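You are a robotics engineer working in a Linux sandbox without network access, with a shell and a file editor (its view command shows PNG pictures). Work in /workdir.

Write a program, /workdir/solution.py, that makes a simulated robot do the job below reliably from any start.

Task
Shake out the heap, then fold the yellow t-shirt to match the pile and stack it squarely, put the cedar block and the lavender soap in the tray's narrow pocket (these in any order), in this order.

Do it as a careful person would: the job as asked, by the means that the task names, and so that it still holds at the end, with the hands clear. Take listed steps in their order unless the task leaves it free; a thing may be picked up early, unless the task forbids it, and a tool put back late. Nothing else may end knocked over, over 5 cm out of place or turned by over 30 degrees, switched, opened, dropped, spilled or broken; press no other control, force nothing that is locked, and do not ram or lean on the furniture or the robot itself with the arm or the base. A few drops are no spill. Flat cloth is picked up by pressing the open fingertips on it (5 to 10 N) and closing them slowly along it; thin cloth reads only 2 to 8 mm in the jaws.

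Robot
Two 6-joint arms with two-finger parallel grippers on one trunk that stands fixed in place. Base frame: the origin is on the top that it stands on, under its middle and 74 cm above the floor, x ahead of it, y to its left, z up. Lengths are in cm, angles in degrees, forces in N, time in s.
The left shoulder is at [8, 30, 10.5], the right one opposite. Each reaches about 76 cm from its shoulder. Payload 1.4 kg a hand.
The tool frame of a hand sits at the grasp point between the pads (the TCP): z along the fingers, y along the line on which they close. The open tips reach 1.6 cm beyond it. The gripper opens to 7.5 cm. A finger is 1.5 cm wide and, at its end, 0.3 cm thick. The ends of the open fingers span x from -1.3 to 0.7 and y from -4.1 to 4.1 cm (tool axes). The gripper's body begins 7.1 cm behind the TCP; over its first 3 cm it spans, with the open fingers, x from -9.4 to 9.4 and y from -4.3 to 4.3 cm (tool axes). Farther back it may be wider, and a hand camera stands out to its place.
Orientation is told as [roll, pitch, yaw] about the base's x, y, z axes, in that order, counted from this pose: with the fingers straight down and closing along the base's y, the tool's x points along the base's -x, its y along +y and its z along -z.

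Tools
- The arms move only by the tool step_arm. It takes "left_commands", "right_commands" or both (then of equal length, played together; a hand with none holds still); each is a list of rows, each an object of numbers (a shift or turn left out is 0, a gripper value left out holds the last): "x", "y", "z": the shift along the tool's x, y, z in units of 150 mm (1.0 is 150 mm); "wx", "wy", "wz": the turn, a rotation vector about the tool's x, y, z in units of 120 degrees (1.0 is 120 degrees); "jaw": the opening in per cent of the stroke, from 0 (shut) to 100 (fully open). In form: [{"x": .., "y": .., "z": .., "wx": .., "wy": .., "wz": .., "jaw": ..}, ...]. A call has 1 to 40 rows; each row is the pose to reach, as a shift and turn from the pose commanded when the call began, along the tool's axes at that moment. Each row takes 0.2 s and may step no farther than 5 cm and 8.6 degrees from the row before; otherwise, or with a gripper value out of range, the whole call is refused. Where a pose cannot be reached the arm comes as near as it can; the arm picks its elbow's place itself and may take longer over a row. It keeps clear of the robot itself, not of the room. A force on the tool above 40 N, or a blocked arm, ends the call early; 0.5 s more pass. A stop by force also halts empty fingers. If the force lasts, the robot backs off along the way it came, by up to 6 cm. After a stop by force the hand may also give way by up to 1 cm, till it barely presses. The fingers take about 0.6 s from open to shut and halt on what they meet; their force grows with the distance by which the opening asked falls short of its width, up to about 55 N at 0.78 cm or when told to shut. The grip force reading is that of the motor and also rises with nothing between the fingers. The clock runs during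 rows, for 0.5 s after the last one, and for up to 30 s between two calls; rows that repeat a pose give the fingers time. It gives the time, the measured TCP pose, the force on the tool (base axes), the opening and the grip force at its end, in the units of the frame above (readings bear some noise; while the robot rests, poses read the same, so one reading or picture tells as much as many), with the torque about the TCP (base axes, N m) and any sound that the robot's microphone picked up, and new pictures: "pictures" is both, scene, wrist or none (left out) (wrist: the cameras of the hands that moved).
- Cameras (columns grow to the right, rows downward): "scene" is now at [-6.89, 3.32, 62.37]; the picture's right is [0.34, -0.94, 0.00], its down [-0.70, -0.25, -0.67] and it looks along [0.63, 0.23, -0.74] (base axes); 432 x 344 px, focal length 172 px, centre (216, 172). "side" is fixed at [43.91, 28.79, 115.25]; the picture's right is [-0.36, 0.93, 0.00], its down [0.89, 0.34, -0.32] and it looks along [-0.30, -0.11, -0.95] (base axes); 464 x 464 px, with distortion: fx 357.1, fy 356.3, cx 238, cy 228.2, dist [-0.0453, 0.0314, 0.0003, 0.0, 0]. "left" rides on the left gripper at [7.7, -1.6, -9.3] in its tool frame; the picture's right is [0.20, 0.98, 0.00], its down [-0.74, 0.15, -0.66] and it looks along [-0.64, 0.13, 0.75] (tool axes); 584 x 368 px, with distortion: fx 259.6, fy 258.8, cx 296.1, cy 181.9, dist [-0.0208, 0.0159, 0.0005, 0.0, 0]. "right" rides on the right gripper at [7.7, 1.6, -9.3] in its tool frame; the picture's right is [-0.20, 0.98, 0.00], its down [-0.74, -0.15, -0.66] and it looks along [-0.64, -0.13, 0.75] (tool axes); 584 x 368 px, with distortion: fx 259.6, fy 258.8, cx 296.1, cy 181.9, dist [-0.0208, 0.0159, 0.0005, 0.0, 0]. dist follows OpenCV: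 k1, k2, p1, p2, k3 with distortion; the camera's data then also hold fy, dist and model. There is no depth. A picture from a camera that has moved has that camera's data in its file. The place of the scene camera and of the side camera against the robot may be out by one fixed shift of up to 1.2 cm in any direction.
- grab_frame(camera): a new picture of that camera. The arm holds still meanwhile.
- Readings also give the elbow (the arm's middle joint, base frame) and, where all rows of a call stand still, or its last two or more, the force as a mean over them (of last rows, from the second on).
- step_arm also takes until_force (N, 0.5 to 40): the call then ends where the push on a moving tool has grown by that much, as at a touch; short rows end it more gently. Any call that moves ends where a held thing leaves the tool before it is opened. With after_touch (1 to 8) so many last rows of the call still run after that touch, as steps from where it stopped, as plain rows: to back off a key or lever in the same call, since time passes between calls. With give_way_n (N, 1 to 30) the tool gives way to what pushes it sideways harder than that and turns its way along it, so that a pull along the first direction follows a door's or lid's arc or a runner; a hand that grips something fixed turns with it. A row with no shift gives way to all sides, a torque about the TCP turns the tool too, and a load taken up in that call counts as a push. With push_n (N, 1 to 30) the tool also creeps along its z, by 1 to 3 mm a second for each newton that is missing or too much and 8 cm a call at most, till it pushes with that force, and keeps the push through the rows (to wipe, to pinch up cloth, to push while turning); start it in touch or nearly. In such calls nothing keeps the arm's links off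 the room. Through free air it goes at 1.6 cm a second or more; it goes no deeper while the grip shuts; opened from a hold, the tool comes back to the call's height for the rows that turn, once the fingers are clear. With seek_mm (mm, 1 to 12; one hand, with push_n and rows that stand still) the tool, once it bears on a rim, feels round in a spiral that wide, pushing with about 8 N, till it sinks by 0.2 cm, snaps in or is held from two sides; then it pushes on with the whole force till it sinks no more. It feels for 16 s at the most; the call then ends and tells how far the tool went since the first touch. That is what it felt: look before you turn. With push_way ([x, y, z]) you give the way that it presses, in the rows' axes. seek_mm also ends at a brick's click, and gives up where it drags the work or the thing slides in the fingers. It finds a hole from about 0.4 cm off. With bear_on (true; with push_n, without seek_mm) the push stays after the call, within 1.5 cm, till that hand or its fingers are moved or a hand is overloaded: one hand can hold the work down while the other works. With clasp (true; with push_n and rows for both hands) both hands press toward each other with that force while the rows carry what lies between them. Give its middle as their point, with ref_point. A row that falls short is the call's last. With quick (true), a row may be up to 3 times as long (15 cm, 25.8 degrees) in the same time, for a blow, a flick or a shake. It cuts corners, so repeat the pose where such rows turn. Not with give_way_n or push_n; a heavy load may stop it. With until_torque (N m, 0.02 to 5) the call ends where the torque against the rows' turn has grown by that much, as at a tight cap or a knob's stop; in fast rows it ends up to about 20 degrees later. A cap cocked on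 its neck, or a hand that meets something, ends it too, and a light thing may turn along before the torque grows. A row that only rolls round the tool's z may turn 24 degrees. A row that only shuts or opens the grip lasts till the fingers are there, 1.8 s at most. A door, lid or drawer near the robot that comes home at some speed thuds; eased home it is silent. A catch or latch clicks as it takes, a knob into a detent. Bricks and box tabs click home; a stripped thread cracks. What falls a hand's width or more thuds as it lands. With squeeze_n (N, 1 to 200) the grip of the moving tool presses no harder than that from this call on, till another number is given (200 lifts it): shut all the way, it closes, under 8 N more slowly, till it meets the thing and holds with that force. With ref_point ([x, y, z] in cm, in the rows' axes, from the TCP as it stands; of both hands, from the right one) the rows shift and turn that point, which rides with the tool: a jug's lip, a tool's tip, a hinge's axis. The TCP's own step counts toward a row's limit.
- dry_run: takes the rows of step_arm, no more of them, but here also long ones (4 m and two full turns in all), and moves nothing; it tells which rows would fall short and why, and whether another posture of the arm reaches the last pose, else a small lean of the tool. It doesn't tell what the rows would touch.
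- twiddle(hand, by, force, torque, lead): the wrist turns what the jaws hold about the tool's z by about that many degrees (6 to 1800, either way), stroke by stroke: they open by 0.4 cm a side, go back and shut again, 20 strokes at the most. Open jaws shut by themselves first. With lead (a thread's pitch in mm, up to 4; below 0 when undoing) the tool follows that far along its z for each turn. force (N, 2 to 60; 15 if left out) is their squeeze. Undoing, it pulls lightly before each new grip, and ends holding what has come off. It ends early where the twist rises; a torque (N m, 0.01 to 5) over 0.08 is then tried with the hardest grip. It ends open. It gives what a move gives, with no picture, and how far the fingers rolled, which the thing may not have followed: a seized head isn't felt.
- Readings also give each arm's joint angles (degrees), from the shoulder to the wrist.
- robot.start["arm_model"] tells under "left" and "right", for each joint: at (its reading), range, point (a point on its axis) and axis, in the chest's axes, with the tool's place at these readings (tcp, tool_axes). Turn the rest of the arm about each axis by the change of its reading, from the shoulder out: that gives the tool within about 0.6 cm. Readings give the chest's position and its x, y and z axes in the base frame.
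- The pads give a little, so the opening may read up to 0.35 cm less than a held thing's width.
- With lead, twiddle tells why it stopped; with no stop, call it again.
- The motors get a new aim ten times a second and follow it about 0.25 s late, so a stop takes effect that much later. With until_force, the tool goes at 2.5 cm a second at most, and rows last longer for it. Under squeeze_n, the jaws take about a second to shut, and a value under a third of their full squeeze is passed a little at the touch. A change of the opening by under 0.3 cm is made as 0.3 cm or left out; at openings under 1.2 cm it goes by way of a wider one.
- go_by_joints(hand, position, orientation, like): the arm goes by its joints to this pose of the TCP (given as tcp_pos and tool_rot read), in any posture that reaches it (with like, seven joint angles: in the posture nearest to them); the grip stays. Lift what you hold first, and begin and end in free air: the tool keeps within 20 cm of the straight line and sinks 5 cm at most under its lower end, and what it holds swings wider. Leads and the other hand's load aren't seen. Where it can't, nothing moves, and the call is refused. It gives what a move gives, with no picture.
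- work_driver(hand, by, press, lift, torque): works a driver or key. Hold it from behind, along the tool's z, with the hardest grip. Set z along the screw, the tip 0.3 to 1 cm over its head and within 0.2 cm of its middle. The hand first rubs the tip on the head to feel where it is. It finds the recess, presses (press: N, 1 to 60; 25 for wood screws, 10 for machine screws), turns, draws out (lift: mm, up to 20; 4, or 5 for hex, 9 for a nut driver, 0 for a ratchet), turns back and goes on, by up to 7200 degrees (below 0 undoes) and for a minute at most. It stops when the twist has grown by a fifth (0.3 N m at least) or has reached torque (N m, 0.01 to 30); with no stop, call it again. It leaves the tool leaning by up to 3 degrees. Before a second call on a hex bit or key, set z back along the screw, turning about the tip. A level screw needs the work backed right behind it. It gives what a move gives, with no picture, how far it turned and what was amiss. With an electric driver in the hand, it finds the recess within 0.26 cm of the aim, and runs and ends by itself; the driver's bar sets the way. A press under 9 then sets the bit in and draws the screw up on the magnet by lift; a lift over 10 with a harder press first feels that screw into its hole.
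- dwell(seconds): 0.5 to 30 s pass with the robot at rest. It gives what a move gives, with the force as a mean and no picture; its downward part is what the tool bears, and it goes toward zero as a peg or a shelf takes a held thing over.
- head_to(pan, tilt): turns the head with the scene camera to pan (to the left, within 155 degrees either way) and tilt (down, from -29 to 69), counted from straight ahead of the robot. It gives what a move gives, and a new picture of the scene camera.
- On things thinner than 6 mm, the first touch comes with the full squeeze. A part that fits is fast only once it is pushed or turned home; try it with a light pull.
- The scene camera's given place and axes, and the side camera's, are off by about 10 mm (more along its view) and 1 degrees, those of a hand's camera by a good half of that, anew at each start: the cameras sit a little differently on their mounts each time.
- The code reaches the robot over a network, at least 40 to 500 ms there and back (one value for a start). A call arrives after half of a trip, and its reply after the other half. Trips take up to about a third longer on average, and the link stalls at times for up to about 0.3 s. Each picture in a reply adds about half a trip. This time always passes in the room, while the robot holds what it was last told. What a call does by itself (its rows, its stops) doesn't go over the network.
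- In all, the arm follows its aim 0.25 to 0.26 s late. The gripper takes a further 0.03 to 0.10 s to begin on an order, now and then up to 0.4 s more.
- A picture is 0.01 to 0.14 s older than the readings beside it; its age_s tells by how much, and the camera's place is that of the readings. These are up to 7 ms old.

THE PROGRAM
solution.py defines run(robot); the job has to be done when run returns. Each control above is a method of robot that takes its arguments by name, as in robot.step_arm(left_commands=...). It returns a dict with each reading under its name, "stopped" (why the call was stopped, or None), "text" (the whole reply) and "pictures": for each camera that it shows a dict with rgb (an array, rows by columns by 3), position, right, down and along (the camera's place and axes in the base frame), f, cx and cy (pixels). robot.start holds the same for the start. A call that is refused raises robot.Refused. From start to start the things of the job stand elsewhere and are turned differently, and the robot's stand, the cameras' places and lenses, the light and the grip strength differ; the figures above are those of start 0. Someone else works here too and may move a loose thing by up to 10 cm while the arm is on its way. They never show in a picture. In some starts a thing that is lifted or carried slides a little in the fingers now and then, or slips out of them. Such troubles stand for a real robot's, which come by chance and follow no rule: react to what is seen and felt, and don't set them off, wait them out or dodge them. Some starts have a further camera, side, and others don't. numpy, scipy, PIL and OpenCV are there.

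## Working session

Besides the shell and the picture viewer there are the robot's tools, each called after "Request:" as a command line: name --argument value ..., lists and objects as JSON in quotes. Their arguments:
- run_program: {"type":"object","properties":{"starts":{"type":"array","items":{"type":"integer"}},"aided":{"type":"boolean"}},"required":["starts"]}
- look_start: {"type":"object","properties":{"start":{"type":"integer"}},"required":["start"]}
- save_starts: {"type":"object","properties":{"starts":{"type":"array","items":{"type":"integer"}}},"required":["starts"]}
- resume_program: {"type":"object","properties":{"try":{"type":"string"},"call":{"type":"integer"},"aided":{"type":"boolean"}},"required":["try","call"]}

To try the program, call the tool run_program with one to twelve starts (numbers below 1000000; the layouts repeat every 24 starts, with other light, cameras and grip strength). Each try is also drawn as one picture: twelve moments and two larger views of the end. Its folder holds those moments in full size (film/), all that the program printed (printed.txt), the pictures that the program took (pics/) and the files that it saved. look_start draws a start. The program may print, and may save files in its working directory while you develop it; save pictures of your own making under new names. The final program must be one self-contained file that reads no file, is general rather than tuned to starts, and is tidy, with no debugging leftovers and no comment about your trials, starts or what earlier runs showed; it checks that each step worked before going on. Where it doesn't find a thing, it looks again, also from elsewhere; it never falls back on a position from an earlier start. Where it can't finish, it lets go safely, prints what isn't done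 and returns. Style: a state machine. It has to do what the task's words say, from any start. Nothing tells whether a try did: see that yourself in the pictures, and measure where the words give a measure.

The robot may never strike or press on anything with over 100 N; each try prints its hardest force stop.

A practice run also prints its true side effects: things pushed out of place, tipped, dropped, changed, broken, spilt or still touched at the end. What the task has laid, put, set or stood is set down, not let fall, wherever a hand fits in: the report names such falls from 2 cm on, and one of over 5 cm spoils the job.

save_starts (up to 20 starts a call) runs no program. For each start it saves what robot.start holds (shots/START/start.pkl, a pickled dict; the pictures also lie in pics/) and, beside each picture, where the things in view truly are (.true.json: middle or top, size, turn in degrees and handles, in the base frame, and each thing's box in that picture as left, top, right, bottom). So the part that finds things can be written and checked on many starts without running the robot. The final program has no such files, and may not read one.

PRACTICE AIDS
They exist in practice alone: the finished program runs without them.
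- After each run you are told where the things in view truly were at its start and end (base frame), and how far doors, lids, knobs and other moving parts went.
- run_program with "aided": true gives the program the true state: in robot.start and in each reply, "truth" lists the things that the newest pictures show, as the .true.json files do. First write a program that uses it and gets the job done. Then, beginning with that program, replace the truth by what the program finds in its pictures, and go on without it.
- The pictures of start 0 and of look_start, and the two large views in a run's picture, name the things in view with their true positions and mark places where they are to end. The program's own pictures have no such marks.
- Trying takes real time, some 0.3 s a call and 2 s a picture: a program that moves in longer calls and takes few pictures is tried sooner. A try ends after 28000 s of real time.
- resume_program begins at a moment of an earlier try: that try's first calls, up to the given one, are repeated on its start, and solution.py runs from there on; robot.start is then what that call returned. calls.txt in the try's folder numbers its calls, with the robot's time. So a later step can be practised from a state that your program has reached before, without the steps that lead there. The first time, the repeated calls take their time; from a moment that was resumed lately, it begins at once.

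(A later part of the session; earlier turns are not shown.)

View /workdir/out/a.png

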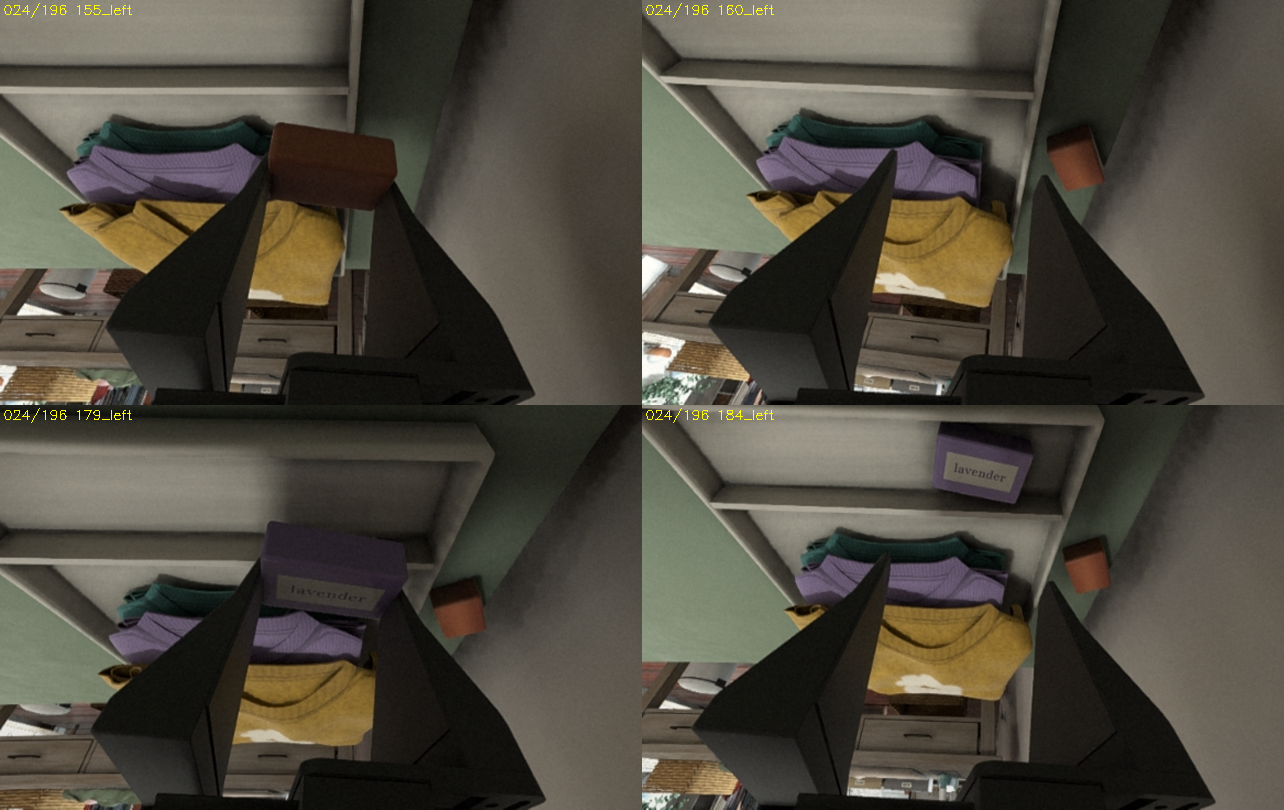

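```bash
cd /workdir; wc -l src/*.py; cat dev/stub_main.py
```

```text
   43 src/a_head.py
  200 src/b_see.py
   69 src/c_shape.py
  197 src/d_move.py
  510 src/e_job.py
 1019 total
import sys; sys.path.insert(0,'/workdir/dev')
from wrap import *
SET=dict(home=[24.2,57.8,-0.5],tray=[27.5,-6,-92],pile=[3.2,0.4])
@safe
def run(robot):
    G,R=load(robot); V=G['V']; V.update(state='stack',snap='scene',last=None); log(V)
    for f in ('gapcheck',): exec(compile(open('/workdir/dev/%s.py'%f).read(),f,'exec'),G)
    init=G['Job'].__init__
    def start(job,robot): init(job,robot); job.__dict__.update({k:G['np'].array(v) for k,v in SET.items()})
    G['Job'].__init__=start
    G['run'](R)
```

```bash
cd /workdir; cat src/e_job.py
```

```text
# ---------------------------------------------------------------- the job

WATCH, TRAY_WATCH = (0, 56), (52, 46)                   # head pan and tilt for the work area and the tray's place
ASIDE = {hand: pose((24, 42 * SIDE[hand]), 15) for hand in HANDS}
PRESS = 0.7                                             # a TCP aim this low presses the tips on the table
GRASP = 1.9                                             # TCP height for the block and the soap
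TRAY, RIM, FLOOR = vec(35.0, 25.5), 2.6, 0.4            # the tray's length and width, its rim's and floor's height
TRAY_LINES = (-17.2, -11.2, 17.2), (-12.45, 12.45)      # its rims and the divider, from its middle
POCKET = -14.2                                          # the narrow pocket, along the tray from its middle
PILE, PILE_TOP = vec(22.9, 18.9), 4.7
STRIP = vec(17, 16.0)                                   # the near hem corner's place for the last fold
TRAY_NEAR = vec(28, -7, -90)                            # the tray's place and yaw while the shirt is rolled over
HANDOVER = vec(28, 4)                                   # where both hands reach the table at ease
V = {}

# Two hands only a folded shirt's width apart must splay to keep their wrists and cameras clear of each other.
# Share of the way, height, then yaw, pitch and roll of the left and of the right hand.
HALF_FOLD = ((0.0, PRESS, (8, -20, 0), (15, 28, 0)),
             (0.0, 3, (8, -20, -10), (12, 28, 20)),
             (0.12, 9, (0, -10, -25), (5, 28, 15)),
             (0.48, 15, (0, -12, -30), (0, 26, 8)),
             (0.85, 10, (-12, 0, -30), (-3, 23, 8)),
             (1.0, 3.9, (-20, 8, -30), (-8, 11, 4)))
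# The same for the folded shirt, held by its last fold: drawing it onto the pile, and rolling it over there.
TAKE_FOLD = ((10, -25, -8), (22, 24, 0))
DRAW_UP = ((0.0, 6, (6, -22, -12), (14, 26, 8)),
           (0.2, 9.7, (3, -18, -20), (6, 28, 18)),
           (0.7, 9.7, (0, -12, -24), (0, 28, 28)),
           (1.0, 7.7, (0, -12, -26), (0, 28, 30)))
# Here the first number is the way along the pile from its middle, and the height counts from its top.
ROLL_OVER = ((-14, 3.8, (3, -18, -18), (6, 28, 16)),
             (-27, 8, (0, -10, -24), (0, 30, 30)),
             (-29, 12, (0, 0, -28), (0, 30, 30)),
             (-21, 12.5, (0, -8, -30), (0, 30, 20)),
             (-12, 11.5, (0, -10, -30), (0, 30, 15)),
             (0, 8, (-12, 0, -30), (-3, 23, 8)),
             (7.7, 4.2, (-20, 8, -30), (-8, 11, 4)))


def closing_yaw(direction, near):
    """The yaw closest to `near` at which the fingers close along this direction."""
    return near + wrapped(bearing(direction) + 90 - near, 180)


def leaning(upright, towards, angle):
    """The pose with the fingers pointing that far towards a direction."""
    return upright + angle * vec(0, 0, 0, 0, heading(upright[3]) @ towards, heading(upright[3] + 90) @ towards)


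def shifted(poses, x=0.0, y=0.0, z=0.0):
    return {hand: one + (x, y, z, 0, 0, 0) for hand, one in poses.items()}


def abreast(middle, z, direction, span, splay):
    """Both hands' poses on a line of this direction, the left one ahead on it."""
    return {hand: by_tips(hand, pose(middle + SIDE[hand] * span / 2 * heading(direction), z, direction + yaw, pitch, roll))
            for hand, (yaw, pitch, roll) in zip(HANDS, splay)}


def end_places(points, out, way, inset):
    """Where the left and the right hand find a folded shirt's left (1) or right (-1) end, so far in from its sides."""
    across, along = points @ out, way * points @ left_of(out)
    sides = np.quantile(across[np.abs(along - along.max() + 5) < 3], (0.995, 0.005)) - vec(inset, -inset)
    return [side * out + way * along[np.abs(across - side) < 0.6].max() * left_of(out) for side in sides]


def arc(starts, ends, rise=0.8):
    """The way on which held points turn over a fold line to these poses."""
    way = []
    for angle in np.linspace(0, np.pi, 7)[1:]:
        way.append({hand: starts[hand] + (ends[hand] - starts[hand]) * (1 - np.cos(angle)) / 2 for hand in ends})
        for hand, end in ends.items():
            radius = np.linalg.norm((end - starts[hand])[:2]) / 2
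            way[-1][hand][2] = 2.2 + (end[2] - 2.2) * angle / np.pi + rise * radius * np.sin(angle)
    return way


class Job:
    def __init__(self, robot):
        self.robot, self.arms = robot, Arms(robot)
        self.size = PILE
        self.body = 31.3
        self.head, self.home, self.stowed = None, None, []

    # ---- looking

    def look(self, head=WATCH):
        """The newest picture from the head, turned this way."""
        if head != self.head:
            self.arms.call("head_to", pan=head[0], tilt=head[1])
        elif "scene" not in self.arms.reading["pictures"]:
            self.arms.call("grab_frame", camera="scene")
        self.head = head
        return self.arms.reading["pictures"]["scene"]

    def view(self, z=0.5):
        return Plan(Picture(self.look(), self.mount), (-4, max(self.front + 1.5, 50)), (self.right, 48), z, self.tint)

    def tray_view(self):
        """The tray's place at the far left, with the left arm swung out of the way."""
        self.move("left").travel({"left": pose((27, -10), 16, -30)}).wait(1).play()
        return Plan(Picture(self.look(TRAY_WATCH), self.mount), (-12, self.front + 4), (26, 84), RIM, self.tint)

    def shirt(self, z=0.5):
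        plan = self.view(z)
        parts = plan.blobs(plan.opened((plan.likeness("shirt") > 0.5) & (plan.x < self.front + 1.5), 0.3), 40)
        if not parts:
            raise Trouble("the shirt is not in view")
        return plan, ndimage.binary_fill_holes(parts[0])

    def find_tray(self, plan, guess=None):
        if guess is None:
            like = plan.likeness("pile", 30)
            parts = plan.blobs(plan.closed(plan.opened(like > 0.5, 0.8), 3), 150)
            if not parts:
                raise Trouble("the pile is not in view")
            guess = np.r_[plan.points(parts[0]).mean(0) - (4.5, 1), 0]
        tray = plan.frame(TRAY_LINES, guess[:2], guess[2], 5, 14)
        if tray.contrast < 0.06:
            raise Trouble("the tray is not in view")
        return np.r_[tray.middle, tray.yaw]

    def find_pile(self, plan, tray):
        """How far the pile's middle lies along and across the tray. Its collar's end is too ragged to count."""
        along = heading(tray[2])
        pile = plan.box(plan.likeness("pile", 30), tray[:2] + 4.2 * along, tray[2], PILE - (2, 1), (3.4, 3.9), 2.5, 4, 1.5)
        offset = pile.middle + (pile.size[0] / 2 - 11.1) * along - tray[:2]
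        return vec(offset @ along, offset @ left_of(along))

    def packet(self, floor=0.0):
        """The points of the shirt once it is folded in half, and the direction across it."""
        plan, mask = self.shirt(floor + 1.5)
        points = plan.points(mask)
        x, y = points.mean(0)
        fold = side_line(points, vec(0, 1), -x + vec(-7, 7))[0]
        far, near = (side_line(points, vec(way, 0), way * y + vec(-7, 7))[0] for way in (1, -1))
        return points, unit(far - near - left_of(fold))

    def find(self, name):
        """The middle of the block or the soap on the table, and the yaw of its length."""
        plan = self.view(1.0)
        table = (plan.x < self.front - 0.3) & (plan.y > self.right + 0.3) & (np.hypot(plan.x, plan.y) > 6)
        found = small_things(plan, name, table)
        if not found or found[0][0] > 2.6:
            raise Trouble("the %s is not in view" % name)
        return found[0][1:]

    # ---- moving

    def move(self, *hands):
        return Motion(self.arms, hands or HANDS)

    def aside(self, motion):
        """Ends the motion with its hands out of the head camera's way."""
        hands = list(motion.rows)
        if not motion.travel({hand: ASIDE[hand] for hand in hands}).wait(1).play("scene"):
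            self.retreat(hands)
        for hand in self.arms.unsure & set(hands):
            self.arms.settle(hand)

    def retreat(self, hands):
        """From anywhere to the side: one hand after the other, the farther one first."""
        for hand in sorted(hands, key=lambda hand: -self.arms.pose[hand][0]):
            x, y, z = self.arms.pose[hand][:3]
            self.move(hand).by(x=2, z=max(11 - z, 2)).play()
            if SIDE[hand] * y < 15:
                self.move(hand).by(x=max(22 - x, 0), y=SIDE[hand] * 15 - y).play()
            if not self.move(hand).travel({hand: ASIDE[hand]}).play():
                self.arms.pose[hand] = ASIDE[hand]
            self.arms.settle(hand)

    def first_reachable(self, hand, poses):
        for end in poses:
            low = np.array([end, end + (0, 0, 2.5, 0, 0, 0)])
            way = [np.r_[max(end[0], 26), end[1], 12, end[3:]], np.r_[end[:2], 11, end[3:]], end]
            if joint_margin(hand, low[:, :3], plain_axes(low)).min() > 3 and self.arms.can_reach({hand: way}):
                return end
        raise Trouble("the %s hand finds no way to its place" % hand)

    def grip_pose(self, hand, place, direction, near):
        pitches = (0, 10, 20, 30) if place[0] > 20 else (0, -15, -30, 10, 20)
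        return self.first_reachable(hand, [pose(place, PRESS, closing_yaw(direction, near) + turn, pitch)
                                           for turn in (0, 20, -20, 40, -40, 60, -60, 180, -180) for pitch in pitches])

    def pinch(self, grips, gap=4.0, height=8.0, first=None):
        motion = self.move(*grips).jaw(gap)
        if first:
            motion.travel(first)
        motion.travel(shifted(grips, z=height)).wait(1).to(shifted(grips, z=2.8)).to(shifted(grips, z=1.3))
        if not motion.to(grips).wait(2).shut(4).play():
            raise Trouble("the hands did not get to the shirt")
        if min(self.arms.opening(hand) for hand in grips) < 0.08:
            raise Trouble("the fingers caught no cloth")

    def let_go(self, *hands, gap=3.0):
        self.aside(self.move(*hands).jaw(gap).wait(4).by(z=3, speed=12).by(z=7))

    def carry(self, motion, pictures=None):
        if not motion.play(pictures, slack=3):
            raise Trouble("a hand fell short of its way")
        if min(self.arms.opening(hand) for hand in motion.rows) < 0.05:
            raise Trouble("the shirt slipped from the fingers")

    def shake(self, motion):
        for _ in range(2):
            motion.by(z=-11, speed=60).wait(1).by(z=11, speed=60).wait(1)
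        return motion

    def follow(self, way, speed=16):
        motion = self.move(*way[0])
        for poses in way:
            motion.to(poses, speed)
        self.carry(motion.wait(1), V.get("snap"))

    def take(self, hand, name, by_ends=False, pitches=(0, -15, 15, 30)):
        """Picks up a small thing; gives the angle from the hand's yaw to the thing's length."""
        place, along = self.find(name)
        yaws = [wrapped(along + turn) for turn in ((90, -90) if by_ends else (0, 180, 90, -90))]
        yaws = sorted(yaws, key=lambda yaw: abs(yaw) + 50 * (yaws.index(yaw) > 1))
        grip = self.first_reachable(hand, [pose(place, GRASP, yaw + off, pitch) for off in (0, 20, -20, 30, -30)
                                           for pitch in pitches for yaw in yaws])
        angle = wrapped(along - grip[3], 180)
        self.move(hand).jaw(7.5).travel({hand: grip + (0, 0, 9, 0, 0, 0)}).wait(1).play("wrist")
        picture, window = Picture(self.arms.reading["pictures"][hand]), [(middle - 9, middle + 9) for middle in place]
        plan = Plan(picture, *window, 1.0, Plan(picture, *window, 1.0).greenest())
        seen = small_things(plan, name, plan.seen)
        print("take", name, place.round(1), along, [(round(a, 1), b.round(1), c) for a, b, c in seen[:2]])
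        if not seen or np.linalg.norm(seen[0][1] - place) > 2.5 or abs(wrapped(seen[0][2] - along, 180)) > 25:
            raise Trouble("the %s is no longer where it was" % name)
        self.move(hand).to({hand: grip + (0, 0, 3, 0, 0, 0)}).to({hand: grip}, 10).wait(1).jaw(0).wait(6).play(squeeze_n=V.get("squeeze", 35))
        if abs(self.arms.opening(hand) - THINGS[name][int(abs(angle) < 45)]) > 0.6:
            raise Trouble("the fingers missed the %s" % name)
        return angle

    def bring(self, hand, way, speed=20):
        """Carries the held thing through these poses."""
        held, motion = self.arms.opening(hand), self.move(hand)
        for one in way:
            motion.to({hand: one}, speed)
        if not motion.wait(2).play() or self.arms.opening(hand) < held - 1:
            raise Trouble("a thing slipped from the %s hand" % hand)

    def put(self, hand, place, yaws):
        """Carries the held thing low over the table and sets it down."""
        start, low = self.arms.pose[hand], vec(0, 0, 2.8, 0, 0, 0)
        end = self.first_reachable(hand, [pose(place, GRASP, yaw, start[4]) for yaw in yaws])
        self.bring(hand, [start + low, end + low, end + low / 3, end])
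        self.let_go(hand, gap=min(self.arms.opening(hand) + 2, 7.5))

    def slide_tray(self, tray, stops):
        """Takes the tray by the rim of its right side and slides it through these stops: x, y and yaw."""
        handle = lambda at, out=0.0: pose(at[:2] + 1.5 * heading(at[2]) - (TRAY[1] / 2 - 0.25 + out) * heading(at[2] + 90), 2.4, at[2])
        wide = handle(tray, 0.7)
        self.move("left").jaw(4.2).travel({"left": wide + (0, 0, 11, 0, 0, 0)}).wait(1).to({"left": wide}, 15).wait(2).play()
        if self.arms.measured("left")[0][2] > 3.6:
            raise Trouble("the fingers did not get round the tray's rim")
        self.move("left").jaw(0).to({"left": handle(tray)}).wait(5).play(squeeze_n=200)
        if not 0.2 < self.arms.opening("left") < 1.0:
            raise Trouble("the fingers missed the tray's rim")
        motion = self.move("left")
        for stop in stops:
            motion.to({"left": handle(stop)}, 12)
        goal = motion.pose["left"]
        motion.wait(2).play()
        lag = goal[:2] - self.arms.measured("left")[0][:2]
        if np.linalg.norm(lag) < 5:
            self.move("left").by(*lag, speed=6).wait(2).to({"left": goal}).play()
        self.move("left").jaw(3).wait(4).by(z=11).play()

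    def tray_route(self):
        """The stops on which the tray gets past the left arm's foot and makes a quarter turn."""
        lane = min(self.front - 5, 34)
        return [vec(lane, self.home[1], 0)] + [vec(lane, 30 - 3 * step, -30 * step) for step in range(4)]

    def take_fold(self, floor=0.0):
        """Pinches the folded shirt by the ends of its last fold; gives the middle between the hands and their distance."""
        points, out = self.packet(floor)
        far, near = end_places(points, out, 1, 1.6)
        span, held = np.linalg.norm(far - near), (far + near) / 2 - V.get("bite", 0.8) * left_of(out)
        print("fold", far, near, bearing(out), np.ptp(points @ left_of(out)))
        grips = abreast(held, floor + PRESS, bearing(out), span, TAKE_FOLD)
        self.pinch(grips, V.get("gap1", 3.6), 7, {"left": grips["left"] + (5, 10, 13, 0, 0, 0), "right": grips["right"] + (5, -10, 10, 0, 0, 0)})
        return held, span

    # ---- states

    def survey(self):
        self.move().by(z=4).to(ASIDE, 50).play()
        for hand in HANDS:
            self.arms.settle(hand)
        self.mount, self.tint, self.front, self.right = calibrate(self.look())
        return V.get("state", "clear_area")

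    def clear_area(self):
        y = max(self.right + 4.5, -35)
        for name, x in (("block", min(self.front - 4, 36)), ("soap", 26)):
            if self.find(name)[0][1] > -30:
                self.take("right", name)
                self.put("right", (x, y), (0, 45, 90, -45))
        self.move("right").wait(1).play("scene", squeeze_n=200)
        return "shake_out"

    def shake_out(self):
        plan, mask = self.shirt()
        tips = opposite_tips(resampled(plan.outline(mask)), plan.eye)
        across = unit(tips[0][0] - tips[1][0])
        grips = {}
        for hand, (tip, outward, _) in zip(HANDS, tips):
            outward = unit(outward + SIDE[hand] * across)
            grips[hand] = self.grip_pose(hand, tip - 1.4 * outward, outward, 20 * -SIDE[hand])
        self.pinch(grips, height=11)
        both = lambda x, z, span: {hand: pose((x, 5 + SIDE[hand] * span / 2), z, -SIDE[hand] * 30) for hand in HANDS}
        hem = min(self.front - 5, 37)
        self.carry(self.shake(self.move().by(z=10).to(both(self.front + 2, 36, 44), 35)))
        self.carry(self.move().to(both(self.front, 27, 44)).to(both(hem - V.get("trail", 15), 26, 43))
                   .to({"left": pose((21, 23), 5, 0), "right": pose((max(hem - 22, 16), -17), 6, 10)}))
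        self.move().jaw(4, ["left"]).wait(4).by(z=3).to({"left": pose((22, 24), 15), "right": pose((19, -23), 8, 10)}).play()
        self.aside(self.move("left"))
        return "spread"

    def spread(self):
        plan, mask = self.shirt()
        ring = resampled(plan.outline(mask))
        corner, outward, _ = max(corners(ring), key=lambda c: c[0] @ heading(-30))
        turn, near, left_yaw = {"diag": (0, 45, 45), "y": (-45, 0, 55), "x": (45, -70, -10)}[V.get("hem", "diag")]
        grip = self.grip_pose("left", corner - 1.7 * outward, heading(bearing(outward) + turn), near)
        print("corner", corner, bearing(outward), grip)
        self.pinch({"left": grip}, first={"left": pose((34, 20), 14, grip[3] / 2)})
        right_yaw, lead, span = V.get("y2", 70), V.get("lead", 9), V.get("span", 30.5)
        both = lambda x, z, ahead, above: {"left": pose((x, span - 11.5), z, left_yaw), "right": pose((x - ahead, -11.5), z + above, right_yaw)}
        out = self.front + 4
        self.carry(self.shake(self.move().by(z=10).to(both(out, 28, 0, lead), 35)))
        self.carry(self.move().to(both(out, 8, 0, lead)).to(both(out - 8, 6, lead - 1, 2))
                   .to(both(23, 4, lead, 0)).to(both(18, 2.6, lead, 0)).wait(1), "scene")
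        return "fold_near"

    def fold_near(self):
        flap, starts, ends = (self.body - self.size[1]) / 2, dict(self.arms.pose), {}
        for hand, beyond in zip(HANDS, (-1.2, V.get("lead", 9) - 1.2)):
            end = pose(starts[hand][:2] + (2 * (flap + beyond) - V.get("bend", 0.5), 0), 2.7, starts[hand][3])
            ends[hand] = leaning(end, vec(-1, 0), V.get("tilt", 20))
        self.follow(arc(starts, ends))
        self.let_go()
        return "draw_in"

    def drag(self, way, x):
        """Takes the near (-1) or far (1) folded edge by its ends and draws it square to this x."""
        plan, mask = self.shirt()
        points = plan.points(mask)
        normal, edge = side_line(points, vec(way, 0), sorted(way * (points[:, 1].mean() + vec(-14, 14))))
        along, inset = way * left_of(normal), V.get("band", 2.0)
        band = points[np.abs(points @ normal - edge + inset) < 0.6] @ along
        grips, ends = {}, {}
        for hand, end in zip(HANDS, (band.max() - 1.3, band.min() + 1.3)):
            grips[hand] = pose((edge - inset) * normal + end * along, PRESS, closing_yaw(along, 0))
            ends[hand] = pose((x - way * inset, STRIP[1] + end - band.max()), 2.6)
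        print("drag", grips, ends)
        self.pinch(grips)
        self.carry(self.move().by(z=2.2).to(ends, 15).wait(1))
        self.let_go()

    def draw_in(self):
        self.drag(-1, np.clip(self.front - 36, 11.5, STRIP[0]))
        return "fold_far"

    def draw_out(self):
        self.drag(1, STRIP[0] + self.size[1])
        return "fold_half"

    def fold_far(self):
        plan, mask = self.shirt()
        points, ring = plan.points(mask), resampled(plan.outline(mask))
        normal, edge = side_line(points, vec(-1, 0), (-16, 14))
        out, along = -normal, -left_of(normal)
        line = self.size[1] - edge
        hem = ring[(ring @ (out + along)).argmax()]
        cuff = ring[(ring @ (out - 0.4 * along)).argmax()]
        grips, ends = {}, {}
        for hand, tip in zip(HANDS, (hem, cuff)):
            if V.get("far", "x") == "x":
                place = tip - V.get("deep", 0.7) * out - SIDE[hand] * 1.3 * along
                yaw = closing_yaw(out, -90 * SIDE[hand])
            else:
                place = tip - 1.2 * out - SIDE[hand] * 1.0 * along
                yaw = closing_yaw(along, 0)
            place = place - max(0, place[0] - self.front + 2.2) * out
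            grips[hand] = pose(place, PRESS, yaw)
            end = pose(place - (2 * (place @ out - line) - V.get("bend", 0.5)) * out, 3.0, yaw)
            ends[hand] = leaning(end, out, V.get("tilt", 20))
        self.pinch(grips)
        self.follow(arc(grips, ends))
        self.let_go()
        return "draw_out"

    def fold_half(self):
        plan, mask = self.shirt(1.0)
        points = plan.points(mask)
        near, far = side_line(points, vec(-1, 0), (-14, 16))[0], side_line(points, vec(1, 0), (-16, 14))[0]
        out = unit(far - near)
        along = left_of(out)
        collar, hem = np.quantile(points @ along, (0.002, 0.998))
        sides = lambda low, high: np.quantile(points[(points @ along > low) & (points @ along < high)] @ out, (0.995, 0.005))
        drift = sides(collar + 5, collar + 12).mean() - sides(hem - 5, hem).mean()
        line, ear = collar + V.get("length", 24.4) - 0.7, 2.6
        starts, ends = {}, {}
        for hand, side in zip(HANDS, sides(hem - 5, hem)):
            across = side - SIDE[hand] * 1.5
            reach = (points[np.abs(points @ out - across) < 0.6] @ along).max()
            starts[hand] = across * out + (reach - 0.9) * along
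            ends[hand] = (across + drift) * out + (2 * line - reach + ear + V.get("bulge", 1.0)) * along
        way = [{hand: by_tips(hand, pose(starts[hand] + share * (ends[hand] - starts[hand]), z, bearing(out) + yaw, pitch, roll))
                for hand, (yaw, pitch, roll) in zip(HANDS, angles)} for share, z, *angles in HALF_FOLD]
        print("half", collar, hem, drift, starts, ends)
        self.pinch({"right": way[0]["right"]}, gap=3.6, height=6)
        self.carry(self.move("right").to(way[1]))
        self.pinch({"left": way[0]["left"]}, gap=3.6, height=6, first={"left": way[0]["left"] + (3, 12, 11, 0, 0, 0)})
        self.follow(way[1:], 20)
        self.release_flip()
        return "fetch_tray"

    def release_flip(self):
        """Lets go at the end of a flip to the right, brushing the pinched edge flat."""
        self.move().jaw(2.5).wait(3).by(y=-2.3, speed=10).by(x=0.5, z=4, speed=12).play()
        z = self.arms.pose["left"][2] + 5
        self.aside(self.move().to({"left": pose((38, 2), z + 2, -10, 0, -10), "right": pose((21, -23), z, 0, 10)}))

    def fetch_tray(self):
        fold = self.packet()[0][:, 1].max()
        self.home = self.find_tray(self.tray_view())
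        self.tray = vec(TRAY_NEAR[0], fold + 6.3 + TRAY[0] / 2, -90)
        self.slide_tray(self.home, self.tray_route() + [self.tray])
        self.aside(self.move("left"))
        return "draw_up"

    def draw_up(self):
        plan = self.view(RIM)
        self.tray = self.find_tray(plan, self.tray)
        self.pile = self.find_pile(plan, self.tray)
        print("mid", self.home, self.tray, self.pile)
        start, span = self.take_fold()
        end = vec(self.tray[0] + self.pile[1], 20.5)
        self.follow([abreast(start + share * (end - start), z, 0, span, splay) for share, z, *splay in DRAW_UP], 12)
        motion = self.move().jaw(3).wait(4).by(y=0.7, z=3, speed=10)
        motion.to({"left": motion.pose["left"] + (2, 4, 4, 0, 0, 0), "right": motion.pose["right"] + (0, -3, 4, 0, 0, 0)})
        self.aside(motion.to({"left": pose((38, 32), 17, 0, 0, -10), "right": pose((23, -8), 17, 0, 10)}))
        return "shift_tray"

    def shift_tray(self):
        self.slide_tray(self.find_tray(self.view(RIM), self.tray), [TRAY_NEAR])
        self.aside(self.move("left").by(x=7, z=2))
        return "stack"

    def stack(self):
        """Rolls the shirt over on the pile. Its loose end stays down all the while, so that nothing swings open."""
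        self.tray = self.find_tray(self.view(RIM), TRAY_NEAR)
        along = heading(self.tray[2])
        middle = self.tray[:2] + self.pile[0] * along + self.pile[1] * left_of(along)
        print("near", self.tray, middle)
        span = self.take_fold(PILE_TOP)[1]
        way = [abreast(middle + ahead * along, PILE_TOP + z, self.tray[2] + 90, span, splay) for ahead, z, *splay in ROLL_OVER]
        if V.get("snap"):
            self.follow(way[:3], 16)
        self.follow(way[3:] if V.get("snap") else way, 16)
        self.release_flip()
        return V.get("after", "return_tray")

    def return_tray(self):
        tray = self.find_tray(self.view(RIM), self.tray)
        self.slide_tray(tray, [vec(tray[0], 12, -90)] + self.tray_route()[::-1] + [self.home])
        self.tray = self.find_tray(self.tray_view(), self.home)
        print("back", tray, self.tray)
        self.aside(self.move("left"))
        return V.get("last", "stow")

    def stow(self):
        waiting = [name for name in THINGS if name not in self.stowed]
        if not waiting:
            return None
        name = waiting[0]
        place, along = self.find(name)
        if place[1] < HANDOVER[1] - 10:
            angle = self.take("right", name)
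            self.put("right", HANDOVER, [wrapped(90 - angle - 30, 180) + 30])
            return "stow"
        lean = 15
        self.take("left", name, by_ends=True, pitches=(lean,))
        onward, start = heading(self.tray[2]), self.arms.pose["left"]
        floor = self.arms.measured("left")[0][2] + FLOOR
        pocket = self.tray[:2] + POCKET * onward
        spot = pocket + (4 - 8 * len(self.stowed)) * left_of(onward)
        at = lambda place, lift, turn=0: pose(place, GRASP + lift, self.tray[2] + turn, lean)
        self.bring("left", [start + (0, 0, 2.8, 0, 0, 0), at((29, min(self.tray[1] - 22, 30)), 2.8, -35),
                            at((28, min(self.tray[1] - 16, 36)), 8.4, -35), at((23, 44), 8.4, -25), at(spot, 8.4), at(spot, 4.5)])
        self.arms.call("grab_frame", camera="left")
        for shift in (0, 1.2, -1.2):
            self.bring("left", [at(spot + shift * onward, 4), at(spot + shift * onward, FLOOR - 0.1)], 8)
            if self.arms.measured("left")[0][2] < floor + 0.9:
                break
        self.move("left").jaw(self.arms.opening("left") + 1.5).wait(4).by(z=4, speed=10).by(z=7).play("wrist")
        self.aside(self.move("left"))
        self.stowed.append(name)
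        return "stow"


def run(robot):
    job, state = Job(robot), "survey"
    while state:
        state = getattr(job, state)()
```

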